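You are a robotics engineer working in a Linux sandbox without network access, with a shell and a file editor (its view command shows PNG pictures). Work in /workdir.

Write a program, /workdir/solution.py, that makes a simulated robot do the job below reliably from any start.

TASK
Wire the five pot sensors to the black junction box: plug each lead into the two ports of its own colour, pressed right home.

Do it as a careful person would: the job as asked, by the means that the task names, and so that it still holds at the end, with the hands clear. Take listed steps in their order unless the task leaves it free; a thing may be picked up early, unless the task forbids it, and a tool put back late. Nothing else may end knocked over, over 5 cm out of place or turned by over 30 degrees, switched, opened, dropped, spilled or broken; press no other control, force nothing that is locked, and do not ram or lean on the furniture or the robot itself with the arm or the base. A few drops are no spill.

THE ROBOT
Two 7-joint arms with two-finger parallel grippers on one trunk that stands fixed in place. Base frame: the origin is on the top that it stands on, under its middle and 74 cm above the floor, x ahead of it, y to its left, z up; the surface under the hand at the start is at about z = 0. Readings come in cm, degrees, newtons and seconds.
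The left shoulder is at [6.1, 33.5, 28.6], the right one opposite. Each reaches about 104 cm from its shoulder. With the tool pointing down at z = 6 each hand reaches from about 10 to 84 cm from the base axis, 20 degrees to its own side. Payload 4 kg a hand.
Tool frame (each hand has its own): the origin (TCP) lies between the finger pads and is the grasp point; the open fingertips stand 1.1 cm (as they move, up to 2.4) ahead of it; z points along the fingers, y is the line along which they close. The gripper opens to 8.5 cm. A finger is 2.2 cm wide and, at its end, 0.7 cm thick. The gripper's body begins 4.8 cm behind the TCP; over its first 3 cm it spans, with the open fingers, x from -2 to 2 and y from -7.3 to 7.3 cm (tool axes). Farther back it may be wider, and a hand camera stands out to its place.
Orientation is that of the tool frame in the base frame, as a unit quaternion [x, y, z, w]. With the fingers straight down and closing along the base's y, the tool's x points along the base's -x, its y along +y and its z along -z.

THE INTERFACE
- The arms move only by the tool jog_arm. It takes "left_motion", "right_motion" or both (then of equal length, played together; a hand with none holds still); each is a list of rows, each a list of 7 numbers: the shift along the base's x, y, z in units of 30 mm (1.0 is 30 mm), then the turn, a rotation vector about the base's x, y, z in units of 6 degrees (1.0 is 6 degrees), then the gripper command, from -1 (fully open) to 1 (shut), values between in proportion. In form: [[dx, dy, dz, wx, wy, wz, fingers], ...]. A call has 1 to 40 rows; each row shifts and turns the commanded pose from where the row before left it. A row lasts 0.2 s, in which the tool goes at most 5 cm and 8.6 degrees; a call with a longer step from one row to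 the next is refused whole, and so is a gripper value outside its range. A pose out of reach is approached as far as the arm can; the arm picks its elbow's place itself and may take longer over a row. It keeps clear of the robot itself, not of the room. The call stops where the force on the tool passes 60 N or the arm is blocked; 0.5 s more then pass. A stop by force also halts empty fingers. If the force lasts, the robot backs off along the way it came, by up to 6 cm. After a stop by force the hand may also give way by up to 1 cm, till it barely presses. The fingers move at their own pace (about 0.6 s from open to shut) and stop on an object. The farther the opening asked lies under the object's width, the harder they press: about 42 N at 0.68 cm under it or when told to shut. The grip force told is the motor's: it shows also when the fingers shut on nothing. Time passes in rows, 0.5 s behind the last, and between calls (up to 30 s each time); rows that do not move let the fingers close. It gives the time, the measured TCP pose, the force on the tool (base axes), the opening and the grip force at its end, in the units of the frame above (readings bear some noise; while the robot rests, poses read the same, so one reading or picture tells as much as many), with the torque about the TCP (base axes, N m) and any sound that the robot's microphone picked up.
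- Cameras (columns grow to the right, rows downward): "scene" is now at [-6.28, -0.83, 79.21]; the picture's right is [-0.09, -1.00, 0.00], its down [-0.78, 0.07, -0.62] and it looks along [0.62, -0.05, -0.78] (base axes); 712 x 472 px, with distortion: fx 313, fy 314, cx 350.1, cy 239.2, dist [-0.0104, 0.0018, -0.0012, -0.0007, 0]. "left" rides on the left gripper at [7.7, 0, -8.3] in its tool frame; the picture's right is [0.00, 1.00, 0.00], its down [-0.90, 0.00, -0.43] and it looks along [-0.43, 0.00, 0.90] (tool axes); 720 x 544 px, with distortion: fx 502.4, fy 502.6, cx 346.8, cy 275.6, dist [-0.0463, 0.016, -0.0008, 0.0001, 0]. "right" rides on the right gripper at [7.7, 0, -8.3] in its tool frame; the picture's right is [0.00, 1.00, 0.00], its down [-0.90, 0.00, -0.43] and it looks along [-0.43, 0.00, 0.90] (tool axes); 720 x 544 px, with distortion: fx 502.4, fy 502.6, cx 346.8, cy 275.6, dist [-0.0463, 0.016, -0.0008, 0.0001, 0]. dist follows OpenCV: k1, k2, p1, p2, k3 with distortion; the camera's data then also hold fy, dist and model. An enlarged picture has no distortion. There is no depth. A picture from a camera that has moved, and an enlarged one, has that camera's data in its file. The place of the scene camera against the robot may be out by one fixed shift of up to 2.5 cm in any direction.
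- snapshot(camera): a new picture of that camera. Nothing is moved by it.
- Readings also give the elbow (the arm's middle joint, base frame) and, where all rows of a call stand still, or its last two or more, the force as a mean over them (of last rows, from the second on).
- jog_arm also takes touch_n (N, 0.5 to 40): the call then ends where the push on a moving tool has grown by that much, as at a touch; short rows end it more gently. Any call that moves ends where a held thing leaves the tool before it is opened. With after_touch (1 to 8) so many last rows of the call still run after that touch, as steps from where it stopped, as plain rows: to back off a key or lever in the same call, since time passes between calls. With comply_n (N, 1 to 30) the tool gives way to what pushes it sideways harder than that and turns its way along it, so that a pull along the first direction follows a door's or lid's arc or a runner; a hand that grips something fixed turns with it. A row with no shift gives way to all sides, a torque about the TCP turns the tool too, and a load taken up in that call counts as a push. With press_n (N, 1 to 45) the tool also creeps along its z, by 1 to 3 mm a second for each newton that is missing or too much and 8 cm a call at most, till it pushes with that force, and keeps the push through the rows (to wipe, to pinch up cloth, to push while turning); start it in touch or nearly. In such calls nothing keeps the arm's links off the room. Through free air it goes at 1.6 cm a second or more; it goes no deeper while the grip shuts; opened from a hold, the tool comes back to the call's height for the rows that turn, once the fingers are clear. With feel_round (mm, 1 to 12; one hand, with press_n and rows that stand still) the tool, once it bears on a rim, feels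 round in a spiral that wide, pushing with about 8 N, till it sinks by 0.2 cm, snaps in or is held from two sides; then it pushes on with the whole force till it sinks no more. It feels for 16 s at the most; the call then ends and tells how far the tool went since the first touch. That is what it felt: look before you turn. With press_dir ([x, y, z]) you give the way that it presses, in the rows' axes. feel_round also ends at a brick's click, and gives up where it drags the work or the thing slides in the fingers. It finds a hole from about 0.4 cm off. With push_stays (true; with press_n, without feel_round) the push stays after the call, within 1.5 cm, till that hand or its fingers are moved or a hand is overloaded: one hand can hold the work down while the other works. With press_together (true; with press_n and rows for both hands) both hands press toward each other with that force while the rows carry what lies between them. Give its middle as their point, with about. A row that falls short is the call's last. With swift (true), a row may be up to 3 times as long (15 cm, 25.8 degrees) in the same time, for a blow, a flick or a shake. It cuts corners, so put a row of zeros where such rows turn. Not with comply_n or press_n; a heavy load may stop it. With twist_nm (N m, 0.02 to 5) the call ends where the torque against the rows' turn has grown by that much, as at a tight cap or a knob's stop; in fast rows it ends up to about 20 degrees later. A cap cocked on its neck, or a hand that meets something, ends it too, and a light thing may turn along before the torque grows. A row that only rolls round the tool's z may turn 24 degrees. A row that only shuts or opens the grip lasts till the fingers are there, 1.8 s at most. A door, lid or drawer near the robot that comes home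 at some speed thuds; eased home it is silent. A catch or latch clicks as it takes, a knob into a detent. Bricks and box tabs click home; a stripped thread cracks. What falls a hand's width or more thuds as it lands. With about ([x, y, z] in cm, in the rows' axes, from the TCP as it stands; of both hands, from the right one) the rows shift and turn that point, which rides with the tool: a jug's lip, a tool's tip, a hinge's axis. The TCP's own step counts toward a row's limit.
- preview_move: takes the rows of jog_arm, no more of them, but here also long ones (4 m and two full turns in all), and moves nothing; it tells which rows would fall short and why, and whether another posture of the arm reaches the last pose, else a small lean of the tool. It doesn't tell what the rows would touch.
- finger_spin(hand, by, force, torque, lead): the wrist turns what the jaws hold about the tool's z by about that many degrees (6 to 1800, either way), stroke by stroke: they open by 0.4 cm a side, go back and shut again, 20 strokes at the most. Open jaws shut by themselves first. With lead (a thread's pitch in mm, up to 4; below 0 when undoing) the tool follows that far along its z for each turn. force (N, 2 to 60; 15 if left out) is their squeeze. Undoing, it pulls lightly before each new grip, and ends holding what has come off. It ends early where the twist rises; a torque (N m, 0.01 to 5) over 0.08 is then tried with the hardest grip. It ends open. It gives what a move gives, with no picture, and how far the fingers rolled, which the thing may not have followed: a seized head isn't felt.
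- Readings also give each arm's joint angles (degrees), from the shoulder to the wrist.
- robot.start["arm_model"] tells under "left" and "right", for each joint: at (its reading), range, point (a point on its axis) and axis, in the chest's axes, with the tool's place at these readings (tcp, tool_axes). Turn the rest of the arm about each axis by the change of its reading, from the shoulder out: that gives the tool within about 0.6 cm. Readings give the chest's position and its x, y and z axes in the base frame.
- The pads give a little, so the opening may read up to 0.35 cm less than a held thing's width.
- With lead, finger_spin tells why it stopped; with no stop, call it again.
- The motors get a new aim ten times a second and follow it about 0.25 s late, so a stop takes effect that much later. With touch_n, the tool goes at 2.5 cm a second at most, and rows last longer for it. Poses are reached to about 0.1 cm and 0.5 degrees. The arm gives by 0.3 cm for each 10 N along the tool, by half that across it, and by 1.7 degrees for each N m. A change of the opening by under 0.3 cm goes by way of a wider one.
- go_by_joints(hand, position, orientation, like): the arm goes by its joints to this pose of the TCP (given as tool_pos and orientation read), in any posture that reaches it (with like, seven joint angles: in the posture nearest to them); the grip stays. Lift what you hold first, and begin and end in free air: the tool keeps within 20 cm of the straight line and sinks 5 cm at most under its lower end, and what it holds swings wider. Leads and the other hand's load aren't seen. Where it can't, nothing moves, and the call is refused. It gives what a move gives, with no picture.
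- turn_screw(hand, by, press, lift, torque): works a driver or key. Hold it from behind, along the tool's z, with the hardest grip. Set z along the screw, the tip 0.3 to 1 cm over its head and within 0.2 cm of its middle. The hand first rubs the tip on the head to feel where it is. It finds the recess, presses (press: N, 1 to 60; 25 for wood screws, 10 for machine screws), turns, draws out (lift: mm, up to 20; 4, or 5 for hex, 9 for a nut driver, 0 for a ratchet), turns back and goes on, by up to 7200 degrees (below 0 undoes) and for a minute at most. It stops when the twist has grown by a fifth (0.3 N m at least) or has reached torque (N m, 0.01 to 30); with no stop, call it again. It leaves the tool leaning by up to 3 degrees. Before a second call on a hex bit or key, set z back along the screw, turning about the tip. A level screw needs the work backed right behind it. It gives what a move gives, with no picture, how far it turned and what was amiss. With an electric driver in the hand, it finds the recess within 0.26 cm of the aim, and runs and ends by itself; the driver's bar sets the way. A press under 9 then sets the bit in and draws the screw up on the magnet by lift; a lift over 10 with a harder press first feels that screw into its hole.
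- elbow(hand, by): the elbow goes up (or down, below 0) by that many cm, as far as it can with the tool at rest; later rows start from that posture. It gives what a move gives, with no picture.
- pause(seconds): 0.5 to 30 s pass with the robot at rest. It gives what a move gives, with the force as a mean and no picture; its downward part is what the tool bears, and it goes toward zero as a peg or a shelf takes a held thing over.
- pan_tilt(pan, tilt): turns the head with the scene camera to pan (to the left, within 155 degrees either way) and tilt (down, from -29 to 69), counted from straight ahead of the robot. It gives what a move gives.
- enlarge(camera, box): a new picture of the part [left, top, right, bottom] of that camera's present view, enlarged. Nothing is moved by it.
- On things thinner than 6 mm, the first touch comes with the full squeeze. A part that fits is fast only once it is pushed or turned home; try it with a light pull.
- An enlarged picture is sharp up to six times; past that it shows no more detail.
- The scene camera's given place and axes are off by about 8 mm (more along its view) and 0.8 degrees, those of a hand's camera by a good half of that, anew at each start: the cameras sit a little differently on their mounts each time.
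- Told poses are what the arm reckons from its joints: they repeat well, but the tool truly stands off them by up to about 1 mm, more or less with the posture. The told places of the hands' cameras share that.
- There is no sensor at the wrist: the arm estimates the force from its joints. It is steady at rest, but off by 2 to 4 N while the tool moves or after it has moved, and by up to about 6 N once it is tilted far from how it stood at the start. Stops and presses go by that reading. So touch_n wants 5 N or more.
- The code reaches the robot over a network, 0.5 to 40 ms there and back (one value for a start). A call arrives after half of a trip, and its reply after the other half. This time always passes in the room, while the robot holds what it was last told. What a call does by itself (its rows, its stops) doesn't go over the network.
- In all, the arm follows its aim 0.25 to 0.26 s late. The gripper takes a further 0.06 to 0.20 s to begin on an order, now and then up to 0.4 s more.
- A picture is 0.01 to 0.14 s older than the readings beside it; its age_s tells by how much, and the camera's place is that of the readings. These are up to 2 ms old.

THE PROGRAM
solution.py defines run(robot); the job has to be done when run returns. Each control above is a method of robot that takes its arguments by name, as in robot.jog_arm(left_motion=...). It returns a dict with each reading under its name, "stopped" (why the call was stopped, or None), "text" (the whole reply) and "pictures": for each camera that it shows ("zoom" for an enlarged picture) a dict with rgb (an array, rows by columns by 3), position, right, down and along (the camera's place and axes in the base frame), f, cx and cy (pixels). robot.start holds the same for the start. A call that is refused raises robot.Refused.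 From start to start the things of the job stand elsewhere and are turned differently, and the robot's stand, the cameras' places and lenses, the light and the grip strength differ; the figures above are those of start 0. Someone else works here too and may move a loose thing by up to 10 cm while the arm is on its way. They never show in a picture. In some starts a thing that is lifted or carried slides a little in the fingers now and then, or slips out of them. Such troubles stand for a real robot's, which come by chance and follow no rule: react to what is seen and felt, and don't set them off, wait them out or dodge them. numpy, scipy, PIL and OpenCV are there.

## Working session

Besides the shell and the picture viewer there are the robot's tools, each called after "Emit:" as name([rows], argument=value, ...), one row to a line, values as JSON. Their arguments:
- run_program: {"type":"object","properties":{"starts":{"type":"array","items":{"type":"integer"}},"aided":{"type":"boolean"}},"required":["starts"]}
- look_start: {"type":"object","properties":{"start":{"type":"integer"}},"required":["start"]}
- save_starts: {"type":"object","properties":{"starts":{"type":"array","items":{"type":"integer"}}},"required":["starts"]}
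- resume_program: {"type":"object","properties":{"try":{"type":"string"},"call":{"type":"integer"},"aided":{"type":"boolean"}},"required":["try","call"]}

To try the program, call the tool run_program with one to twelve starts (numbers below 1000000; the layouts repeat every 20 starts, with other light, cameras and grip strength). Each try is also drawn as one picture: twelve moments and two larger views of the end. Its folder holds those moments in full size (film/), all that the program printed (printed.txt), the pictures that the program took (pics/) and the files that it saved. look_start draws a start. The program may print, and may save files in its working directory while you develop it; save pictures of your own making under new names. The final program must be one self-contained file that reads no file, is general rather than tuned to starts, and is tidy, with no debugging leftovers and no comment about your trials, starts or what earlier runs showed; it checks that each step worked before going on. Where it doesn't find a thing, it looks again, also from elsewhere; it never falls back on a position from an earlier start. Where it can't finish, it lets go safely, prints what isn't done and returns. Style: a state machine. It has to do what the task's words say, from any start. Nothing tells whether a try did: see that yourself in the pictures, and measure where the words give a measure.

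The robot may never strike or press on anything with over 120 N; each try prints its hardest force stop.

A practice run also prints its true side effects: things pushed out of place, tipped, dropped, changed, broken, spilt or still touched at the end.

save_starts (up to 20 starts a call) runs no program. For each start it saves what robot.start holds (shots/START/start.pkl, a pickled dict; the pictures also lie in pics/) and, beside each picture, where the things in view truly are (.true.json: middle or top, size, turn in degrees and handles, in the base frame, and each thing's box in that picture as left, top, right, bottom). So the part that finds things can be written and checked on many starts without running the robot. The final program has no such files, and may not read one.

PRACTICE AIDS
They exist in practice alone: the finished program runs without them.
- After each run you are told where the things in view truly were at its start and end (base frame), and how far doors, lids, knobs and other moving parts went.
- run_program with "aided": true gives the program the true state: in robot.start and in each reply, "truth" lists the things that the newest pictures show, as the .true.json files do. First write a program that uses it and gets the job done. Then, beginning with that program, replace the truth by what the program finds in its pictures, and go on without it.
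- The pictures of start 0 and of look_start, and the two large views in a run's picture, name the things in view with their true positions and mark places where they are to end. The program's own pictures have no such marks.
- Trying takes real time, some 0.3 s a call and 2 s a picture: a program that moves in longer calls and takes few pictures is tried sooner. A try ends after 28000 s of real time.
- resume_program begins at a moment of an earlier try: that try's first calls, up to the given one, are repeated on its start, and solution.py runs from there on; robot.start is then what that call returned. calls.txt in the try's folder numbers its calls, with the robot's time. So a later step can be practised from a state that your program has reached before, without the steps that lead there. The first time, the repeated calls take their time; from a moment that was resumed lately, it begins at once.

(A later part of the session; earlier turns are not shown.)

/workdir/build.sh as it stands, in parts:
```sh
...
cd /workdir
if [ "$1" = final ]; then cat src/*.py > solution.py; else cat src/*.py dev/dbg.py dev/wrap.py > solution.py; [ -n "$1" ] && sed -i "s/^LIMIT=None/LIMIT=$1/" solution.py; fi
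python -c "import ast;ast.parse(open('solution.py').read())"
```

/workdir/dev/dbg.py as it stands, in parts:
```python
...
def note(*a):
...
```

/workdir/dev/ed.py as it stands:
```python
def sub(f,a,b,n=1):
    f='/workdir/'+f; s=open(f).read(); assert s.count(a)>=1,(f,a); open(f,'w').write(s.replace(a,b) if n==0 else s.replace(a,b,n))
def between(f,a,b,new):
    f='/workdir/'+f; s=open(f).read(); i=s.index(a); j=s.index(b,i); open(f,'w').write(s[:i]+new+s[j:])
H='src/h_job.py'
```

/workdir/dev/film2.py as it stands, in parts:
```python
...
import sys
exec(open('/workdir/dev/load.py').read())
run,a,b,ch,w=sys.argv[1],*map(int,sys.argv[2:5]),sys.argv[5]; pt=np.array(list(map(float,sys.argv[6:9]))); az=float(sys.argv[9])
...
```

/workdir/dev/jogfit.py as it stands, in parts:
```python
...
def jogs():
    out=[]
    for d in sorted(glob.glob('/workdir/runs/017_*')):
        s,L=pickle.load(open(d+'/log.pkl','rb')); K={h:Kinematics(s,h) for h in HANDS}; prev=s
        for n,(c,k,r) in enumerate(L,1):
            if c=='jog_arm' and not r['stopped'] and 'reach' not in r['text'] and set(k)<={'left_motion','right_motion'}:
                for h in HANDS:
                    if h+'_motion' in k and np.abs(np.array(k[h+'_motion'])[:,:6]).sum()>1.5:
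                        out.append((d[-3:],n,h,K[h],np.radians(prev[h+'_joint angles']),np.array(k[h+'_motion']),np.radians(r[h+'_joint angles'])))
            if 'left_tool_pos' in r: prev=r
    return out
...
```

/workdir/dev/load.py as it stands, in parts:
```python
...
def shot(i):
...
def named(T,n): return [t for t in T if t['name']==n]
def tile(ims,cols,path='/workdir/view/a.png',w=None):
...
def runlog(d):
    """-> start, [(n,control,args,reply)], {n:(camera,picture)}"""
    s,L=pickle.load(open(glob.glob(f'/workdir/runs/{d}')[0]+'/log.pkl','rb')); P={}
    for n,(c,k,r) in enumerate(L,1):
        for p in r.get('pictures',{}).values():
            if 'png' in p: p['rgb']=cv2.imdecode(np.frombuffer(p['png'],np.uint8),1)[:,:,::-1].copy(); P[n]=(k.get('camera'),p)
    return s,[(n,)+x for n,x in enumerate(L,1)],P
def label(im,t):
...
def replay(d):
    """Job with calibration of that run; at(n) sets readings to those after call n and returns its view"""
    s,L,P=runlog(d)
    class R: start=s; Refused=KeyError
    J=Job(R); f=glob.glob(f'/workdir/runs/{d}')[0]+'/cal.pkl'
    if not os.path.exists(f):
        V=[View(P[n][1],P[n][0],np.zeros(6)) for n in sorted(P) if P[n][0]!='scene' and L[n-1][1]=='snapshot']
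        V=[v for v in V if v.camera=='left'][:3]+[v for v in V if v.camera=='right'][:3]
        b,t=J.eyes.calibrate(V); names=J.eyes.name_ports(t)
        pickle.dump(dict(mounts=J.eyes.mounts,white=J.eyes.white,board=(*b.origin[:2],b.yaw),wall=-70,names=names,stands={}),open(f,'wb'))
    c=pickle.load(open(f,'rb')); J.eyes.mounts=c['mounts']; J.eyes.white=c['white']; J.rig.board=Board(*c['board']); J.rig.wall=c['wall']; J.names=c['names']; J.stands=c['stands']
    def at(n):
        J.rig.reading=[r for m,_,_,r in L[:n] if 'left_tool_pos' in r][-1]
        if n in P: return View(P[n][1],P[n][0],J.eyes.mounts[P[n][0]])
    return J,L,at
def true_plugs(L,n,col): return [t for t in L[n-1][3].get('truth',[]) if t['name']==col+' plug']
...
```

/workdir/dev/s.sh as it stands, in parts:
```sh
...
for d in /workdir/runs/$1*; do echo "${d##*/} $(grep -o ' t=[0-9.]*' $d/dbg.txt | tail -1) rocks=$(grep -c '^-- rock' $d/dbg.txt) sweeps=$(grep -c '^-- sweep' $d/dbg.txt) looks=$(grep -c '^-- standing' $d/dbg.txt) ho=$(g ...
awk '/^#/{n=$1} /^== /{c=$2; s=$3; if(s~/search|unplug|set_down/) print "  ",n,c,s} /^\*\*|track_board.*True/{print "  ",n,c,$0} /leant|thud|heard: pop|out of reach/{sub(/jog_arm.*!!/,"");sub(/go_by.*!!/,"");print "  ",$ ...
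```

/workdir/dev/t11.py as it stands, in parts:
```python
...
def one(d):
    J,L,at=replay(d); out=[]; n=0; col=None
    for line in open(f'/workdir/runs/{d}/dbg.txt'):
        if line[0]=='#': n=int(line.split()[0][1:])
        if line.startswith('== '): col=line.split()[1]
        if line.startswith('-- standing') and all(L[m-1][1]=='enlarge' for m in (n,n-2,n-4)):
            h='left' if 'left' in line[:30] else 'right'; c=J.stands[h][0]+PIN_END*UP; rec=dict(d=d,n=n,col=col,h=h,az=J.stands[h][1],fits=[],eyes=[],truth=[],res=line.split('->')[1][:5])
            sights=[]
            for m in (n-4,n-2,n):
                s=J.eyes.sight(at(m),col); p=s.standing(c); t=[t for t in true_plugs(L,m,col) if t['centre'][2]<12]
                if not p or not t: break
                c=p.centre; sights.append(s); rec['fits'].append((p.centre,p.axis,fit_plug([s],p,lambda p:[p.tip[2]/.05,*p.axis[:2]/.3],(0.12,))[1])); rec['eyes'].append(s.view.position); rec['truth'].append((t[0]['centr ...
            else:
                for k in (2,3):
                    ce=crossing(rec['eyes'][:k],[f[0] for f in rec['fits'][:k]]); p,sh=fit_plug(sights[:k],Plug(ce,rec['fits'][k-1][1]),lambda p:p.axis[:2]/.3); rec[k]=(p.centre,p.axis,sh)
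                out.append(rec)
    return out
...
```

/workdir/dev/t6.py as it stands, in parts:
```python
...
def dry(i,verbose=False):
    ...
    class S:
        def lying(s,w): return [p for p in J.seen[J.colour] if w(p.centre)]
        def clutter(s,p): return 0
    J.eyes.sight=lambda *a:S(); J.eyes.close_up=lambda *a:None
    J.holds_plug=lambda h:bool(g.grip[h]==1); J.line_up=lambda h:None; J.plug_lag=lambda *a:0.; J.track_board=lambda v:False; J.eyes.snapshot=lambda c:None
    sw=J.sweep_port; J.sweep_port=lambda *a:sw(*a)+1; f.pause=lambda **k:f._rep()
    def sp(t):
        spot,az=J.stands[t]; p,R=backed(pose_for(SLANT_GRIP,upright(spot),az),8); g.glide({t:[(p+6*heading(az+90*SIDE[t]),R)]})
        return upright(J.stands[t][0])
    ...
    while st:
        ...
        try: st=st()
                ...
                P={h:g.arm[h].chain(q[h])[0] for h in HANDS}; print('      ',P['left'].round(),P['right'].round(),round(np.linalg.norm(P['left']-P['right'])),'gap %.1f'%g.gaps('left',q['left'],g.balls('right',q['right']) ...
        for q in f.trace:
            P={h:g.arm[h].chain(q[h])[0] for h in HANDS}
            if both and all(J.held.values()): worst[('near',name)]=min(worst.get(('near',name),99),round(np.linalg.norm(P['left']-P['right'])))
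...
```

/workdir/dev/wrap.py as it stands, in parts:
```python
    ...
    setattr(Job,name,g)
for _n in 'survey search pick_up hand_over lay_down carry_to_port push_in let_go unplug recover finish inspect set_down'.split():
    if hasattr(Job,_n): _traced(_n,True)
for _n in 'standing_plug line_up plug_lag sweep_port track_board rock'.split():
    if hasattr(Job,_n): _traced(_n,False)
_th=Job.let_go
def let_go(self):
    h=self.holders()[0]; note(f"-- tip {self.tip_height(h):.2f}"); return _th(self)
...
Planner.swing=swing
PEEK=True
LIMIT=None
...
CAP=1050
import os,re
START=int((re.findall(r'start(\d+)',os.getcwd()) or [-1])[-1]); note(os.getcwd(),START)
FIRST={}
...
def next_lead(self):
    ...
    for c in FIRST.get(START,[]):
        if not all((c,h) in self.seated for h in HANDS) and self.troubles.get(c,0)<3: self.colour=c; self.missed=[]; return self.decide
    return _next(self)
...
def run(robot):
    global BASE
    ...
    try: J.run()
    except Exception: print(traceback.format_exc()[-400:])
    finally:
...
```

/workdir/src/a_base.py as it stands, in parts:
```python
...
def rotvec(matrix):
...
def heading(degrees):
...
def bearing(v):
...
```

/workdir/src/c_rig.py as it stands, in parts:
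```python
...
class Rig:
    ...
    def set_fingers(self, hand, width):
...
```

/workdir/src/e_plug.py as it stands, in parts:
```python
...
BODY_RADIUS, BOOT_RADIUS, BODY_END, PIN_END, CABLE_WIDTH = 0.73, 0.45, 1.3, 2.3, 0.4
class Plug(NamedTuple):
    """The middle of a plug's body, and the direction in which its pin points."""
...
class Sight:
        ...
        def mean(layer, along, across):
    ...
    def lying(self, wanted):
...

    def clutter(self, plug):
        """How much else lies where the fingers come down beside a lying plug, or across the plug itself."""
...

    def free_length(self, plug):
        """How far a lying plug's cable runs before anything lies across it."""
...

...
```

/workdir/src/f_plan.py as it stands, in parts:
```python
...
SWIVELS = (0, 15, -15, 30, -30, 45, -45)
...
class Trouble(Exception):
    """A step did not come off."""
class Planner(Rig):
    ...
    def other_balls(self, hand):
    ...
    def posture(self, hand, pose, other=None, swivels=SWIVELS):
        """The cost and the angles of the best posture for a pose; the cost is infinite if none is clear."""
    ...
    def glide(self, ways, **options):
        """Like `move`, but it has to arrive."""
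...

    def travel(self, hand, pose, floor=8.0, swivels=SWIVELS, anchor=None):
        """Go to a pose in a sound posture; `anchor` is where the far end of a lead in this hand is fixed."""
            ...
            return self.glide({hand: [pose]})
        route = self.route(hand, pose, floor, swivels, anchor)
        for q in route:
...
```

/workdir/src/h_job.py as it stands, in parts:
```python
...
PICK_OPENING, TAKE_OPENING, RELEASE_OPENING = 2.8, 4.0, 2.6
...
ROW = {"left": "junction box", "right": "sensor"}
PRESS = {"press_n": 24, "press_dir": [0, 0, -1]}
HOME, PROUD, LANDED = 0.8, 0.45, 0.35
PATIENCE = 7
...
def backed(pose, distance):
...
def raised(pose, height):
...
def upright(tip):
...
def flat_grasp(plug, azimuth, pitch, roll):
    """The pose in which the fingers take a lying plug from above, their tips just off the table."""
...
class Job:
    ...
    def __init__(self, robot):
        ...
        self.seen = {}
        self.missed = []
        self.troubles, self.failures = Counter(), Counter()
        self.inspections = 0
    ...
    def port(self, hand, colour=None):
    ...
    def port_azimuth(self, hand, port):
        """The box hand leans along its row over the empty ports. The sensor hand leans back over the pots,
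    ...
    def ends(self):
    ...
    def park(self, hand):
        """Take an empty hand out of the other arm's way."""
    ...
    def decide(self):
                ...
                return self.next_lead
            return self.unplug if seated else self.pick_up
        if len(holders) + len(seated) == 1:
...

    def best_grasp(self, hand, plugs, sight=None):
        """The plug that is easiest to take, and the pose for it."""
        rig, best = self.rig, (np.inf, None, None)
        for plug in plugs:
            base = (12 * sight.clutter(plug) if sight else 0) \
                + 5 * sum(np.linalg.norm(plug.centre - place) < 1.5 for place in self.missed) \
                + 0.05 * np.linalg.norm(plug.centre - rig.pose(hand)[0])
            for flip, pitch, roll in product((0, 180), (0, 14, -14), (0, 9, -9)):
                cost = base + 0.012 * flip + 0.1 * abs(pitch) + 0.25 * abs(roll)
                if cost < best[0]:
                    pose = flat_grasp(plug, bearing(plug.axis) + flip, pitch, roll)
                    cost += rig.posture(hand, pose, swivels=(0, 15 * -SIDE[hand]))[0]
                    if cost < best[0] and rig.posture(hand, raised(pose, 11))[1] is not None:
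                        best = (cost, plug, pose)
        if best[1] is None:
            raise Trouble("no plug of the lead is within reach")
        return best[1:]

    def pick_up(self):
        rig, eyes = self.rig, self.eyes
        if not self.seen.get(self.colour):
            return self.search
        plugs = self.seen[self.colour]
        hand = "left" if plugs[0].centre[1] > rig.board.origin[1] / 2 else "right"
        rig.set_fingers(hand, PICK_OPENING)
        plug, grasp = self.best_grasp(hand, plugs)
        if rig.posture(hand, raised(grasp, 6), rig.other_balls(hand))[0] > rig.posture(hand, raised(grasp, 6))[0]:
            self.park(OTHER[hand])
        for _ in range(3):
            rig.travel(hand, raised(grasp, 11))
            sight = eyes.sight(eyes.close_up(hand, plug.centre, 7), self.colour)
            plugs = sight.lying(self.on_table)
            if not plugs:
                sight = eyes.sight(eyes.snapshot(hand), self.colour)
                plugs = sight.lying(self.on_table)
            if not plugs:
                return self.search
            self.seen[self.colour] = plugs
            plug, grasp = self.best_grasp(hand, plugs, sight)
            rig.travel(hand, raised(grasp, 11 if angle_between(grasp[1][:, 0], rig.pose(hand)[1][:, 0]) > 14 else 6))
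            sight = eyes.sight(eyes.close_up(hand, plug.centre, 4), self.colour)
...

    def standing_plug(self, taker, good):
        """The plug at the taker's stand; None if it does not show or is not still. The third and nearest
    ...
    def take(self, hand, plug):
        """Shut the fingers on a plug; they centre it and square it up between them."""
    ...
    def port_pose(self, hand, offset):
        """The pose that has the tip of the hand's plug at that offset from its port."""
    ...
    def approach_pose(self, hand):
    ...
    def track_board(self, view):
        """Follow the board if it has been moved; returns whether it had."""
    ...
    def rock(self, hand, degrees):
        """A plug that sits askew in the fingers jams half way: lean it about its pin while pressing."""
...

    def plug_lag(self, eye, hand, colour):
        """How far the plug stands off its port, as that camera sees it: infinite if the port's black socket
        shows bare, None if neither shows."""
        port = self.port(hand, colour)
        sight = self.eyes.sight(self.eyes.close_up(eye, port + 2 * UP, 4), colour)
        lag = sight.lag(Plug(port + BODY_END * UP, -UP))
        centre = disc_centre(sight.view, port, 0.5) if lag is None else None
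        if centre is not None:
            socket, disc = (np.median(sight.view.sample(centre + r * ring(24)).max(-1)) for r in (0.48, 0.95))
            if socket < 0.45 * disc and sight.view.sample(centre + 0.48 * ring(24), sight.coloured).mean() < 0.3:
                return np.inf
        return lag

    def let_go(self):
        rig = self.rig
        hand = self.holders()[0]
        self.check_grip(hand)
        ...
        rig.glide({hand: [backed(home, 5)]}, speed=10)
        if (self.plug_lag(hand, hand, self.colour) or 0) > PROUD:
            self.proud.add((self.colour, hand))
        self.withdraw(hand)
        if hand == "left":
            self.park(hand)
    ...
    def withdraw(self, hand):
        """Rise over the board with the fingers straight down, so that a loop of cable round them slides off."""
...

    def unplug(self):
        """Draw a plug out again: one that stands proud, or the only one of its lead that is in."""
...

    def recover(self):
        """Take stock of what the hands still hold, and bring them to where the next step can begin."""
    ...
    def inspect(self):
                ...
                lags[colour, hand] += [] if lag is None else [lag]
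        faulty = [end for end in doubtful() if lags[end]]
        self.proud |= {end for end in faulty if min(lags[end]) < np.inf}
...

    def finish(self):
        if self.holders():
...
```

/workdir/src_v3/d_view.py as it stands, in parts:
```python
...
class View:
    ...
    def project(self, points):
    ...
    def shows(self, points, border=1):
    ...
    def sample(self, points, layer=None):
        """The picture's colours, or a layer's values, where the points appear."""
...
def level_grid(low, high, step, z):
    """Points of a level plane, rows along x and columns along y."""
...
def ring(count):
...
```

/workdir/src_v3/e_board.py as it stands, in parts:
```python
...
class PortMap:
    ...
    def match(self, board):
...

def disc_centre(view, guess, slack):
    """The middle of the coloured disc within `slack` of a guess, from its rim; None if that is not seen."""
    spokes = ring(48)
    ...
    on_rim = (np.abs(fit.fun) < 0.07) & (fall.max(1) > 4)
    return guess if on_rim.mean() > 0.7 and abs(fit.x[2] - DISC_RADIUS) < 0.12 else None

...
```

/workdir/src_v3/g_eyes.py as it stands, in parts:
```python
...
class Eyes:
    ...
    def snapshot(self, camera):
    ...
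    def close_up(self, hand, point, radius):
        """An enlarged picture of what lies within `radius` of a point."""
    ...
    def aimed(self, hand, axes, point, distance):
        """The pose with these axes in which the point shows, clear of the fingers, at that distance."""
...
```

View /workdir/view/a.png

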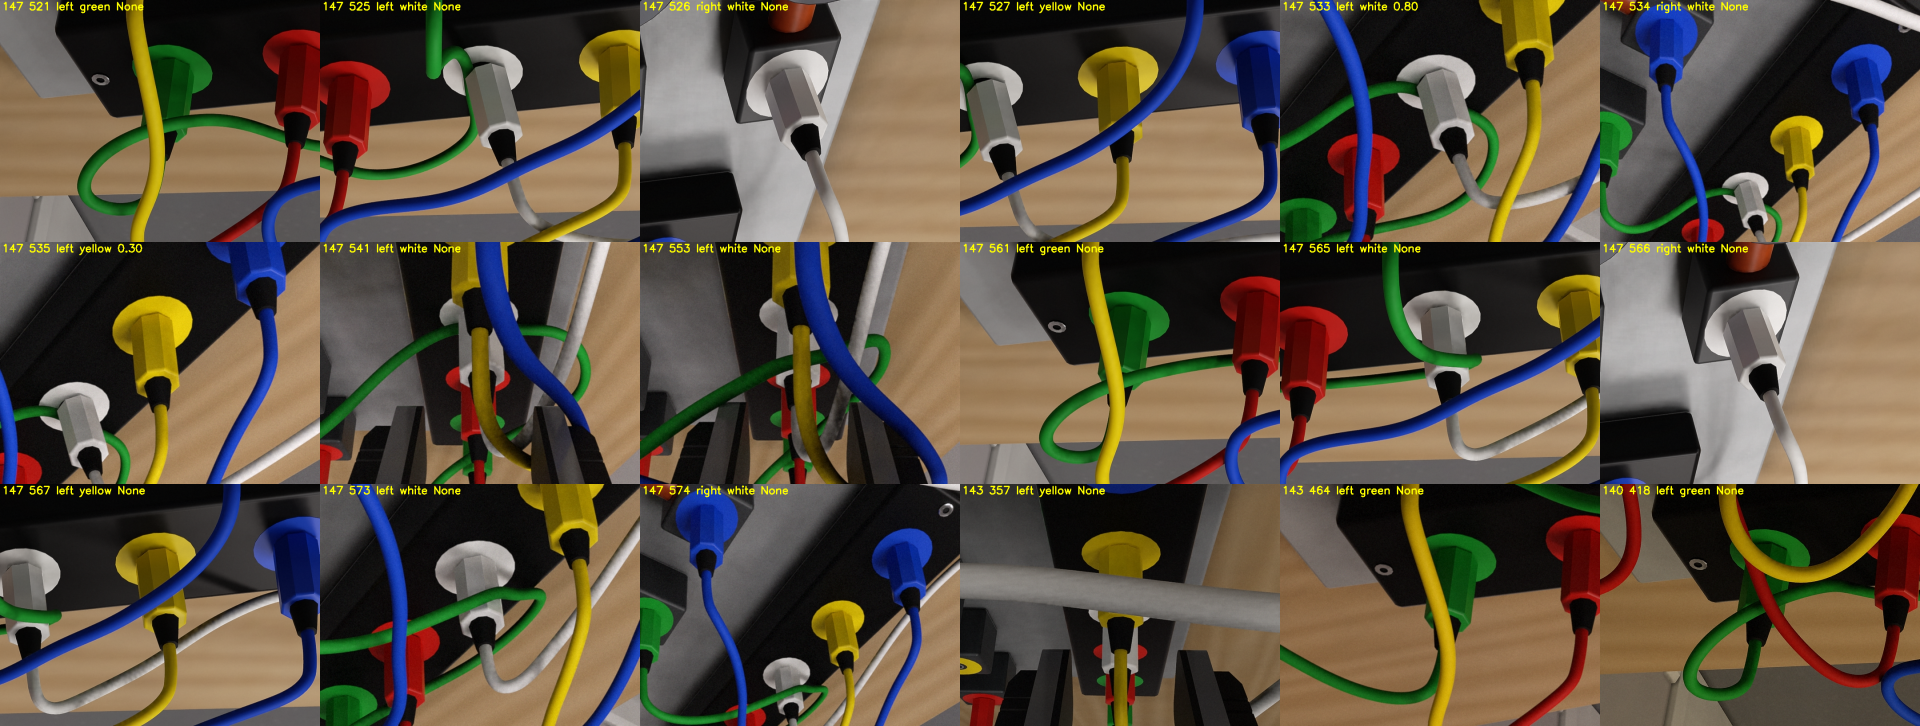

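```bash
cd /workdir; cat > /tmp/a.py <<'E'
exec(open('/workdir/dev/load.py').read())
J,L,at=replay('017_start147'); last=None
for n in range(340,len(L)+1):
    t=[p for p in true_plugs(L,n,'white') if np.linalg.norm(np.array(p['centre'][:2])-J.port('left','white')[:2])<1.5]
    if t and (last is None or abs(t[0]['centre'][2]-last)>.15): last=t[0]['centre'][2]; print(n,t[0]['centre'],t[0]['tilt'],L[n-1][1])
E
python /tmp/a.py; dev/v.sh 017_start147 430 445 | cut -c1-150
```

```text
340 [60.1, 10.8, 5.4] 4 jog_arm
341 [60.0, 11.2, 5.2] 11 jog_arm
544 [60.0, 11.1, 8.3] 6 jog_arm
546 [60.9, 11.2, 7.2] 6 jog_arm
547 [60.9, 11.2, 6.1] 6 jog_arm
550 [60.0, 11.1, 5.2] 6 jog_arm
#430 jog t=669.2 R[51.58,4.62,9.04] F[-0.8,1.5,-0.7] w1.44/25.6 J[56,43,4,95,44,34,84]
#431 jog t=671.3 R[51.61,4.52,8.2] F[-1.8,0.0,0.1] w1.44/25.9 J[55,44,4,95,44,33,84] !! stopped in row 8 (right hand): the force on the tool changed b
#432 jog t=676.4 R[51.54,3.59,8.26] F[-1.9,-1.1,-2.1] w1.44/25.9 J[55,43,5,97,45,32,82]
#433 jog t=677.1 R[51.56,3.58,8.33] F[0.9,-0.3,-2.7] w1.44/26.2 J[55,43,5,97,45,33,82]
-- sweep_port['right'] -> -0.03 TRUTH [52.0,3.5,6.4]t1 [59.5,15.4,5.2]t2
#434 jog t=680.8 R[51.56,3.59,7.24] F[0.5,0.1,-1.5] w1.44/25.8 J[57,45,6,97,47,32,80] !! the right tool went since the first touch: [-0.06,0.02,-0.64]
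-- tip -0.98
== yellow let_go held={'right': 'Plug([0.57 0.   1.9 ],[0.5  0.   0.87])'}
#435 jog t=681.8 R[51.55,3.59,7.23] F[0.0,0.6,-1.8] w2.64/0.2 J[57,45,6,97,47,32,80]
#436 jog t=683.1 R[48.98,3.98,11.54] F[0.7,-0.3,-2.5] w2.64/0.0 J[58,39,4,98,45,37,81]
#437 enlarge 1.4s
-- plug_lag['right','right','yellow'] -> 0.08 TRUTH [52.1,3.5,5.3]t0 [59.5,15.4,5.2]t2
#438 jog t=684.3 R[44.47,4.75,19.23] F[0.1,1.4,-0.8] w2.64/0.0 J[60,30,0,97,40,48,85]
== blue pick_up held={}
#439 jog t=685.6 R[44.47,4.76,19.19] F[0.7,0.3,-1.7] w2.84/0.0 J[60,30,0,97,40,48,85]
#440 gbj t=690.6 R[55.93,-36.1,13.66] F[-0.6,0.0,-0.5] w2.84/0.0 J[-3,36,1,90,-1,55,0]
#441 enlarge 1.1s
#442 jog t=691.8 R[55.46,-40.17,8.74] F[-1.1,0.8,-0.5] w2.84/0.0 J[-8,40,1,93,-1,47,4]
#443 enlarge 1.2s
#444 jog t=693.5 R[55.6,-40.18,2.71] F[-0.3,0.5,-2.2] w2.84/0.0 J[-8,46,1,95,-1,40,4]
#445 jog t=694.5 R[55.58,-40.17,2.68] F[-0.2,-0.5,-0.3] w1.4/26.2 J[-8,46,1,95,-1,40,5]
```

```bash
cd /workdir; cat > /tmp/e.py <<'E'
import sys; sys.path.insert(0,'/workdir/dev')
from ed import *
between(H,'    def plug_lag(','    def let_go(','''    def plug_lag(self, eye, hand, colour):
        """How far the plug stands off its port, as that camera sees it: infinite if the port's black socket
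        shows bare, None if they are hidden."""
        port = self.port(hand, colour)
        sight = self.eyes.sight(self.eyes.close_up(eye, port + 2 * UP, 4), colour)
        port = disc_centre(sight.view, port, 0.6, least=0.45)
        if port is None:
            return None
        socket, disc = (np.median(sight.view.sample(port + r * ring(24)).max(-1)) for r in (0.48, 0.95))
        if socket < 0.45 * disc and sight.view.sample(port + 0.48 * ring(24), sight.coloured).mean() < 0.5:
            return np.inf
        if colour == "white":
            sight.coloured = 1 - sight.black
        return sight.lag(Plug(port + BODY_END * UP, -UP))

''')
sub('src/e_board.py','def disc_centre(view, guess, slack):\n    """The middle of the coloured disc within `slack` of a guess, from its rim; None if that is not seen."""','def disc_centre(view, guess, slack, least=0.7):\n    """The middle of the coloured disc within `slack` of a guess; None unless the `least` share of its rim shows."""')
sub('src/e_board.py','on_rim.mean() > 0.7','on_rim.mean() > least')
E
python /tmp/e.py; cat > dev/t12.py <<'E'
from load import *
import re
for d in sorted(glob.glob('/workdir/runs/'+sys.argv[1]+'*')):
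    d=os.path.basename(d); J,L,at=replay(d); out=[]
    for line in open(f'/workdir/runs/{d}/dbg.txt'):
        if line[0]=='#': n=int(line.split()[0][1:])
        m=re.match(r"-- plug_lag\['(\w+)', '(\w+)', '(\w+)'\] -> (\S+)",line)
        if m:
            v=at(n); J.eyes.close_up=lambda *a:v; r=J.plug_lag(m[1],m[2],m[3]); out.append(m[3][0]+('-' if r is None else '%.2f'%r))
    print(d[-3:],' '.join(out))
E
cd dev; python t12.py 017
```

```text
140 g0.14 g0.08 r0.08 r0.06 w0.06 w0.06 y0.08 y0.06 b0.10 b0.10 b0.02 b0.12 g- g0.08 r0.02 r0.06 w0.02 w0.06 y-0.08 y0.04 g0.08 w- w0.10 b-0.04 b0.04 g0.52 g0.10 r0.02 r0.06 y0.10 y0.04
142 g0.12 g0.00 r0.10 r0.06 w0.06 w0.02 y0.08 y0.08
143 g0.14 g0.08 r0.06 r0.10 w0.06 w0.10 y- y0.10 b0.18 b0.06 b- b0.04 g- g0.06 r0.04 r0.10 w0.04 w0.06 y0.04 y0.08 g0.06
146 g0.10 g0.02 r- r0.08 w0.18 w0.06 y0.12 y0.06 g0.10 g0.02 r0.10 r0.06 w0.08 w0.04 y0.06 y0.06
147 g0.02 g0.06 r0.16 r0.10 w-0.12 w0.08 y- y0.06 b0.14 b0.04 b0.06 b0.02 g0.28 g0.04 r0.08 r0.08 w- w0.06 y- y0.04 g0.02 w-0.04 w- y0.12 winf winf b0.06 b0.02 g- g0.04 r0.08 r0.08 w0.06 w0.06 y- y0.06 g0.04 w-0.08 w- y0.00
150 g0.02 r0.04 r0.06 w0.08 w0.04 y0.06 y0.02 g0.14 g-0.02 r0.04 r0.06 w0.08 w0.04 y0.02 y0.00 w0.04 w-
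151 r0.12 r0.06 w0.10 w0.08 y0.08 y0.04
154 g- g0.02 r- r- w- w0.06 y0.16 y0.10
```

```bash
cd /workdir; cat > /tmp/a.py <<'E'
exec(open('/workdir/dev/load.py').read())
ims=[]; done=set()
for d in sorted(glob.glob('/workdir/runs/01[3457]_*'))[::-1]:
    d=os.path.basename(d); k=int(d.split('start')[1])%20
    if k in done or not os.path.exists(f'/workdir/runs/{d}/cal.pkl'): continue
    try: J,L,at=replay(d)
    except Exception as x: continue
    done.add(k); s,T=shot(k)
    for h,cols in (('right',('green','yellow','blue')),('left',('red','white'))):
        C={c:np.array(named(T,c+' lead')[0]['centre']) for c in cols if named(T,c+' lead')}
        pairs=[(a,b) for a in C for b in C if a<b and np.linalg.norm(C[a]-C[b])<13]
        if not pairs: continue
        mid=np.mean([C[c] for p in pairs for c in p],0)
        V=[at(n) for n,c,kk,r in L[:36] if c=='snapshot' and kk['camera']==h][-2:]
        v=min(V,key=lambda v:np.linalg.norm(v.project(mid)-v.centre+[0,70]))
        g=level_grid(mid[:2]-17,mid[:2]+17,.1,.3); im=v.sample(g).astype(np.uint8)[::-1,::-1].copy(); t=str(k)
        for c in cols:
            sg=J.eyes.sight(v,c)
            for p in sg.lying(J.on_table):
                u=((mid+17-p.centre)[:2]/.1).astype(int); cv2.putText(im,'%.0f'%sg.free_length(p),(int(u[1])+6,int(u[0])),0,.55,(0,0,0),2)
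        ims.append(label(im,t))
print(sorted(done)); tile(ims,5)
E
python /tmp/a.py 2>&1 | tail -3
```

```text
[0, 1, 2, 3, 4, 5, 6, 7, 9, 10, 11, 14, 16, 17]
```

View /workdir/view/a.png

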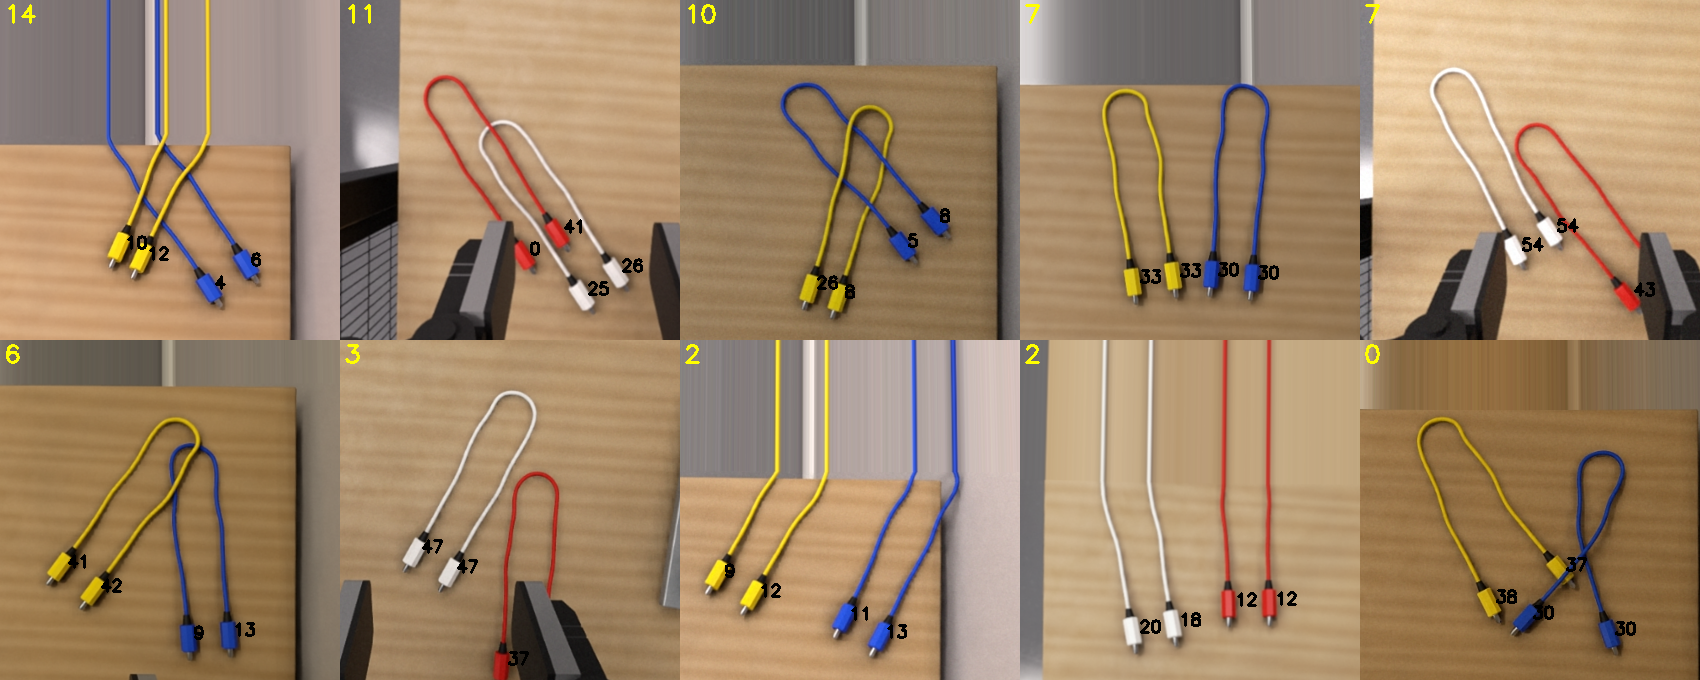

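```bash
cd /workdir; cat > /tmp/e.py <<'E'
import sys; sys.path.insert(0,'/workdir/dev')
from ed import *
P='src/e_plug.py'
between(P,'    def clutter(self, plug):','    def free_length(','''    def crowding(self, plug, along, across):
        """How much of the table is covered on both sides of a lying plug, within these two ranges."""
        side = np.cross(plug.axis, UP)
        patch = [plug.centre + s * plug.axis + sign * w * side
                 for s in np.linspace(*along, 13) for w in np.linspace(*across, 9) for sign in (-1, 1)]
        return float(2 * self.view.sample(np.array(patch), np.clip(1 - self.wood - self.black, 0, 1)).mean())

    def clutter(self, plug):
        """How much else lies where the fingers come down beside a lying plug, or across the plug itself."""
        back = plug.centre + np.outer(np.linspace(-1.1, 1.1, 13), plug.axis) + 0.5 * UP
        return self.crowding(plug, (-1.2, 1.2), (1.1, 2.3)) + 1 - float(self.view.sample(back, self.coloured).mean())

''')
between(H,'    def best_grasp(','    def standing_plug(','''    def best_grasp(self, hand, plugs, sight=None):
        """The plug that is easiest to take, and the pose for it. One whose cable runs under another lead
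        would lift that with it."""
        rig, best = self.rig, (np.inf, None, None)
        for plug in plugs:
            base = 3 * self.misses(plug) + 0.05 * np.linalg.norm(plug.centre - rig.pose(hand)[0])
            if sight:
                base += 12 * min(sight.clutter(plug), CROWDED + sight.crowding(plug, (1.5, 3.6), (0.6, 1.5)) / 2)
                base += 0.4 * max(20 - sight.free_length(plug), 0)
            for flip, pitch, roll in product((0, 180), (0, 14, -14), (0, 9, -9)):
                cost = base + 0.012 * flip + 0.1 * abs(pitch) + 0.25 * abs(roll)
                if cost < best[0]:
                    pose = flat_grasp(plug, bearing(plug.axis) + flip, pitch, roll)
                    cost += rig.posture(hand, pose, swivels=(0, 15 * -SIDE[hand]))[0]
                    if cost < best[0] and rig.posture(hand, raised(pose, 11))[1] is not None:
                        best = (cost, plug, pose)
        if best[1] is None:
            raise Trouble("no plug of the lead is within reach")
        return best[1:]

    def misses(self, plug):
        return sum(np.linalg.norm(plug.centre - place) < 1.5 for place in self.missed)

    def look_over(self, hand, plug, grasp):
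        """A sight of the whole lead from above."""
        rig = self.rig
        poses = [self.eyes.aimed(hand, grasp[1], plug.centre - reach * plug.axis, far)
                 for reach, far in ((7, 36), (3, 32))] + [raised(grasp, 20)]
        clear = [pose for pose in poses if rig.posture(hand, pose, rig.other_balls(hand))[0] < 6]
        rig.travel(hand, clear[0] if clear else raised(grasp, 11))
        return self.eyes.sight(self.eyes.snapshot(hand), self.colour)

    def pick_up(self):
        rig, eyes = self.rig, self.eyes
        if not self.seen.get(self.colour):
            return self.search
        plugs = self.seen[self.colour]
        hand = "left" if plugs[0].centre[1] > rig.board.origin[1] / 2 else "right"
        rig.set_fingers(hand, PICK_OPENING)
        plug, grasp = self.best_grasp(hand, plugs)
        if rig.posture(hand, raised(grasp, 6), rig.other_balls(hand))[0] > rig.posture(hand, raised(grasp, 6))[0]:
            self.park(OTHER[hand])
        wide = self.look_over(hand, plug, grasp)
        self.seen[self.colour] = wide.lying(self.on_table)
        if not self.seen[self.colour]:
            return self.search
        plug, grasp = self.best_grasp(hand, self.seen[self.colour], wide)
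        rig.travel(hand, raised(grasp, 6), near=(28, 25))
        sight = eyes.sight(eyes.close_up(hand, plug.centre, 4), self.colour)
        close = sight.lying(lambda point: np.linalg.norm(point - plug.centre) < 1.5)
        if not close:
            self.missed.append(plug.centre)
            raise Trouble("the plug is not where it was")
        plug, grasp = close[0], (grasp[0] + close[0].centre - plug.centre, grasp[1])
        if self.teases < 3 and (sight.clutter(plug) > CROWDED + 0.1 * self.teases or self.misses(plug) > self.teases):
            return self.tease(hand, plug, grasp, wide)
        self.missed.append(plug.centre)
        self.come_down(hand, grasp)
        self.take(hand, plug)
        self.seen.pop(self.colour)
        p, R = rig.pose(hand)
        y = max(p[1], rig.wall + 15 if hand == "right" else 38)
        rig.glide({hand: [(p + 8 * UP, R), (np.array([min(p[0], 47), y, 33]), R), (np.array([33, y, 43.5]), R)]},
                  speed=14)
        return self.decide

    def come_down(self, hand, grasp):
        self.rig.glide({hand: [raised(grasp, 3), grasp]}, speed=8)
        if self.rig.pose(hand)[0][2] > grasp[0][2] + 0.3:
            raise Trouble("a finger came down on something")

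    def tease(self, hand, plug, grasp, sight):
        """Draw a crowded plug by its pin onto bare table."""
        rig = self.rig
        self.teases += 1
        p, R = grasp[0] + 2.55 * plug.axis, grasp[1]
        patch = plug.centre + level_grid((-3, -3), (3.1, 3.1), 0.3, -0.5)
        room = lambda way: sight.view.sample(patch + way, sight.wood).mean() + 0.005 * way @ plug.axis
        ways = [6 * heading(bearing(plug.axis) + angle) for angle in range(-90, 91, 30)]
        way = max((way for way in ways if rig.posture(hand, (p + way, R))[1] is not None), key=room, default=None)
        if way is None or rig.posture(hand, (p, R))[1] is None:
            self.teases = 3
            return self.pick_up
        rig.set_fingers(hand, 1.5)
        self.come_down(hand, (p, R))
        rig.set_fingers(hand, 0)
        rig.glide({hand: [(p + 1.5 * UP, R), (p + way + 1.5 * UP, R), (p + way + 0.1 * UP, R)]}, speed=6)
        rig.set_fingers(hand, PICK_OPENING)
        rig.glide({hand: [(p + way + 9 * UP, R)]})
        self.seen[self.colour] = [Plug(plug.centre + way, plug.axis)]
        return self.pick_up

''')
sub(H,'HOME, PROUD, LANDED = 0.8, 0.45, 0.35','HOME, PROUD, LANDED, CROWDED = 0.8, 0.45, 0.35, 0.3')
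sub(H,'''        self.missed = []
        self.troubles''','''        self.missed, self.teases = [], 0
        self.troubles''')
sub(H,'''        self.missed = []
        self.failures.clear()''','''        self.missed, self.teases = [], 0
        self.failures.clear()''')
sub('dev/wrap.py','self.missed=[];','self.missed=[]; self.teases=0;')
F='src/f_plan.py'
between(F,'    def travel(','        route = self.route','''    def travel(self, hand, pose, floor=8.0, swivels=SWIVELS, anchor=None, near=(8, 15)):
        """Go to a pose in a sound posture; `anchor` is where the far end of a lead in this hand is fixed.
        Within the centimetres and degrees of `near` the tool goes straight."""
        here = self.pose(hand)
        if np.linalg.norm(pose[0] - here[0]) < near[0] and np.linalg.norm(rotvec(pose[1] @ here[1].T)) < np.radians(near[1]):
            return self.glide({hand: [pose]})
''')
sub(H,'''        if socket < 0.45 * disc and sight.view.sample(port + 0.48 * ring(24), sight.coloured).mean() < 0.5:
            return np.inf
''','''        inner, outer = (sight.view.sample(port + r * ring(24), sight.coloured).mean() for r in (0.48, 0.95))
        if socket < 0.45 * disc and inner < 0.5 and outer > 0.8:
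            return np.inf
''')
sub(H,'''        if (self.plug_lag(hand, hand, self.colour) or 0) > PROUD:
            self.proud.add((self.colour, hand))
        self.withdraw(hand)
''','''        self.note_lag((self.colour, hand), self.plug_lag(hand, hand, self.colour))
        self.withdraw(hand)
        if (self.colour, hand) not in self.seated:
            raise Trouble(f"the plug has not stayed in the {ROW[hand]} port")
''')
sub(H,'''    def let_go(self):''','''    def note_lag(self, end, lag):
        if lag == np.inf:
            self.seated.discard(end)
        elif lag is not None and lag > PROUD:
            self.proud.add(end)

    def let_go(self):''')
between(H,'    def unplug(self):','    def recover(','''    def regrip(self):
        """Take hold of a plug in its port: to press it home if it stands proud, or to draw it out if the
        other plug is loose, since the lead then has to go through the hands anew."""
        rig = self.rig
        end = min(self.ends() & self.proud or self.ends() & self.seated)
        hand = end[1]
        self.troubles[self.colour] += 1
        self.azimuth = self.port_azimuth(hand, self.port(hand))
        self.park(OTHER[hand])
        rig.set_fingers(hand, PICK_OPENING)
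        rig.travel(hand, self.approach_pose(hand))
        if self.track_board(self.eyes.snapshot(hand)):
            return self.regrip
        rig.glide({hand: [backed(self.port_pose(hand, -UP), 5)]}, speed=14)
        lag = self.plug_lag(hand, hand, self.colour)
        self.proud.discard(end)
        if lag == np.inf or lag is not None and lag < PROUD and self.ends() <= self.seated:
            self.note_lag(end, lag)
            self.withdraw(hand)
            return self.decide
        depth = (PIN_END - BODY_END - np.clip(lag or 0, 0, 1)) * UP
        rig.glide({hand: [self.port_pose(hand, -depth)]}, speed=6)
        self.take(hand, upright(self.port(hand) - depth))
        if self.ends() <= self.seated:
            for lean in (0, 5, -10, 5):
                self.rock(hand, lean)
            return self.let_go
        self.seated.discard(end)
        rig.glide({hand: [self.port_pose(hand, 2 * UP)]}, speed=3)
        rig.glide({hand: [backed(rig.pose(hand), 4)]})
        self.withdraw(hand)
        return self.recover

''')
sub(H,'return self.unplug if seated','return self.regrip if seated')
between(H,'        faulty = [end for end in doubtful() if lags[end]]','    def finish(','''        for end in doubtful():
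            self.note_lag(end, min(lags[end], default=None))
        return self.next_lead if any(lags[end] for end in doubtful()) else self.finish

''')
sub('dev/wrap.py',' unplug recover',' regrip recover'); sub('dev/s.sh','search|unplug','search|regrip')
sub('dev/wrap.py',"track_board rock'","track_board rock tease'")
sub('dev/wrap.py','PEEK=True','PEEK=False')
sub('dev/wrap.py',"    except Exception: print(traceback.format_exc()[-400:])","    except Exception: note('** CRASH',traceback.format_exc()[-600:].replace('\\n',' | ')); sys.stdout.write('crash\\n')")
sub('dev/wrap.py',"import os,re\n","import os,re,sys,warnings\nwarnings.simplefilter('ignore')\ndef print(*a):\n    note('PRINT',*a)\n    if str(a[0]).startswith(('All ten','Not pressed')): sys.stdout.write(str(a[0])[:90]+'\\n')\n")
sub('dev/t6.py',"        def clutter(s,p): return 0","        def clutter(s,p): return 0\n        def crowding(s,*a): return 0\n        def free_length(s,p): return 30")
sub('dev/t6.py',"def sp(t):","def sp(t,good):")
sub('dev/t6.py',"        for q in f.trace:\n","        for q in f.trace:\n")
E
python /tmp/e.py; cat > /tmp/a.py <<'E'
exec(open('/workdir/dev/load.py').read())
import re
for d in sorted(glob.glob('/workdir/runs/017_*')):
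    d=os.path.basename(d); J,L,at=replay(d); out=[]; st=None
    for line in open(f'/workdir/runs/{d}/dbg.txt'):
        if line.startswith('== '): col,st=line.split()[1:3]
        if line[0]=='#' and st=='pick_up' and 'enlarge' in line:
            n=int(line.split()[0][1:]); v=at(n)
            if J.rig.pose(v.camera)[0][2]<10:
                s=J.eyes.sight(v,col); P=s.lying(lambda p:np.linalg.norm((p-J.rig.pose(v.camera)[0])[:2])<2.2)
                out+=['%s%.2f/%.2f'%(col[0],s.clutter(p),s.crowding(p,(1.5,3.6),(.6,1.5))) for p in P[:1]]
    print(d[-3:],*out[:12])
E
python /tmp/a.py 2>&1 | tail; cd dev; python t6.py 2>&1 | sed 's/near:carry.*tether:push_in=2.//; s/(\[31.0, -6.0\], -105), (\[31.0, 16.0\], 40)//' | cut -c1-200
```

```text
140 g0.00/0.00 r0.02/0.02 w0.00/0.01 y0.04/0.27 b0.00/0.01 w0.00/0.02 w0.00/0.00 w0.50/0.09
142 g0.00/0.02 r0.00/0.02 w0.00/0.02 y0.00/0.02 b0.00/0.02 b0.00/0.04 b0.04/0.00
143 g0.02/0.05 r0.00/0.03 w0.00/0.01 y0.00/0.02 b0.00/0.01
146 g0.00/0.02 r0.04/0.02 w0.01/0.05 y0.02/0.02 b0.00/0.02 b0.01/0.00
147 g0.00/0.00 r0.00/0.03 w0.00/0.01 y0.00/0.02 b0.00/0.01
150 g0.01/0.00 r0.00/0.02 w0.00/0.02 y0.14/0.02 b0.75/0.01 b0.81/0.01 b0.33/0.01 b0.38/0.02 b0.58/0.21 b0.63/0.45 b0.69/0.02 b0.02/0.02
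151 g0.00/0.03 r0.00/0.03 w0.00/0.03 y0.00/0.02 b0.00/0.02
154 g0.00/0.00 r0.00/0.02 w0.00/0.02 y0.48/0.02 b0.00/0.02 b0.48/0.03 b0.20/0.03
0 t=55/687 [] 
3 t=55/681 []  blue:pick_up:right:wall=2
6 t=53/678 [] 
9 t=57/689 [([28.0, -6.0], -120), ([31.0, 16.0], 40)] green:pick_up:right:wall=1.6 
12 t=56/708 [] green:lay_down:right:trunk=-2.7  yellow:lay_down:right:trunk=-2.7 blue:lay_down:right:trunk=-2.7
  !!! OUT OF REACH right [49.09 20.96 23.91]
  !!! OUT OF REACH right [50.14 20.44 25.63]
  !!! OUT OF REACH right [50.76 20.14 26.66]
  !!! OUT OF REACH right [50.97 20.03 27.  ]
  !!! OUT OF REACH right [49.48 20.77 24.55]
  !!! OUT OF REACH right [50.43 20.3  26.11]
  !!! OUT OF REACH right [50.97 20.03 27.  ]
14 TROUBLE white let_go the right hand fell short
14 t=63/434 [] 
16 t=63/684 []  blue:pick_up:right:wall=1.5
  !!! OUT OF REACH right [53.55 15.51 26.58]
  !!! OUT OF REACH right [53.76 15.57 27.  ]
  !!! OUT OF REACH right [53.76 15.57 27.  ]
  !!! OUT OF REACH right [48.44 22.26 22.1 ]
  !!! OUT OF REACH right [49.61 21.87 23.91]
  !!! OUT OF REACH right [50.71 21.51 25.63]
  !!! OUT OF REACH right [51.37 21.29 26.66]
  !!! OUT OF REACH right [51.59 21.21 27.  ]
  !!! OUT OF REACH right [48.88 22.1  22.79]
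  !!! OUT OF REACH right [49.98 21.74 24.5 ]
  !!! OUT OF REACH right [51.09 21.38 26.22]
  !!! OUT OF REACH right [51.59 21.21 27.  ]
18 TROUBLE white let_go the right hand fell short
18 t=63/436 [] green:pick_up:right:joint=5.9 green:hand_over:right:joint=5.9  green:let_go:right:joint=2.7 red:pick_up:right:joint=2.7 red:hand_over:right:joint=2.7
1 t=59/685 [] 
  !!! OUT OF REACH right [53.5  17.74 23.27]
  !!! OUT OF REACH right [54.54 17.96 25.31]
  !!! OUT OF REACH right [55.18 18.09 26.58]
  !!! OUT OF REACH right [55.39 18.13 27.  ]
  !!! OUT OF REACH right [53.92 17.83 24.11]
  !!! OUT OF REACH right [54.86 18.02 25.95]
  !!! OUT OF REACH right [55.39 18.13 27.  ]
2 TROUBLE green let_go the right hand fell short
2 t=63/182 [] 
  !!! OUT OF REACH right [50.48 22.92 18.52]
  !!! OUT OF REACH right [51.42 22.18 20.29]
  !!! OUT OF REACH right [52.39 21.42 22.1 ]
  !!! OUT OF REACH right [53.35 20.66 23.91]
  !!! OUT OF REACH right [54.26 19.93 25.63]
  !!! OUT OF REACH right [54.8  19.5  26.66]
  !!! OUT OF REACH right [54.99 19.36 27.  ]
  !!! OUT OF REACH right [51.87 21.81 21.17]
  !!! OUT OF REACH right [52.82 21.06 22.93]
  !!! OUT OF REACH right [53.76 20.32 24.7 ]
  !!! OUT OF REACH right [54.68 19.6  26.43]
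  !!! OUT OF REACH right [54.99 19.36 27.  ]
4 TROUBLE white let_go the right hand fell short
4 t=57/429 [] 
  !!! OUT OF REACH right [51.55 17.06 26.66]
  !!! OUT OF REACH right [51.75 16.94 27.  ]
  !!! OUT OF REACH right [51.75 16.94 27.  ]
5 TROUBLE white let_go the right hand fell short
5 t=60/439 [] 
  !!! OUT OF REACH right [53.12 17.9  23.91]
  !!! OUT OF REACH right [54.1  17.28 25.63]
  !!! OUT OF REACH right [54.69 16.91 26.66]
  !!! OUT OF REACH right [54.89 16.78 27.  ]
  !!! OUT OF REACH right [52.58 18.22 22.98]
  !!! OUT OF REACH right [53.48 17.66 24.55]
  !!! OUT OF REACH right [54.38 17.1  26.11]
  !!! OUT OF REACH right [54.89 16.78 27.  ]
7 TROUBLE white let_go the right hand fell short
7 t=57/437 [] 
  !!! OUT OF REACH right [48.06 21.91 23.92]
  !!! OUT OF REACH right [49.18 21.53 25.63]
  !!! OUT OF REACH right [49.85 21.3  26.66]
  !!! OUT OF REACH right [50.07 21.23 27.  ]
  !!! OUT OF REACH right [48.47 21.76 24.56]
  !!! OUT OF REACH right [49.49 21.42 26.11]
  !!! OUT OF REACH right [50.07 21.23 27.  ]
8 TROUBLE white let_go the right hand fell short
8 t=62/430 [([31.0, -6.0], -105), ([31.0, 10.0], 40)] 
  !!! OUT OF REACH right [51.08 19.2  23.91]
  !!! OUT OF REACH right [52.07 18.6  25.63]
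  !!! OUT OF REACH right [52.67 18.23 26.66]
  !!! OUT OF REACH right [52.87 18.11 27.  ]
  !!! OUT OF REACH right [51.45 18.97 24.55]
  !!! OUT OF REACH right [52.35 18.42 26.11]
  !!! OUT OF REACH right [52.87 18.11 27.  ]
10 TROUBLE white let_go the right hand fell short
10 t=58/426 [] 
11 t=56/688 [([28.0, -6.0], -120), ([31.0, 16.0], 40)] green:pick_up:right:joint=5.6 green:hand_over:right:joint=5.6 
13 t=63/678 [] green:pick_up:right:wall=1.4  blue:pick_up:right:wall=1.5
15 t=55/685 []  white:let_go:right:joint=5.8 yellow:pick_up:right:joint=5.8
17 t=66/686 []  blue:pick_up:right:wall=1.4
  !!! OUT OF REACH right [52.29 18.26 25.31]
  !!! OUT OF REACH right [52.9  18.48 26.58]
  !!! OUT OF REACH right [53.11 18.55 27.  ]
  !!! OUT OF REACH right [51.83 18.09 24.39]
  !!! OUT OF REACH right [52.56 18.35 25.87]
  !!! OUT OF REACH right [53.11 18.55 27.  ]
19 TROUBLE green let_go the right hand fell short
19 t=63/190 [] 
```

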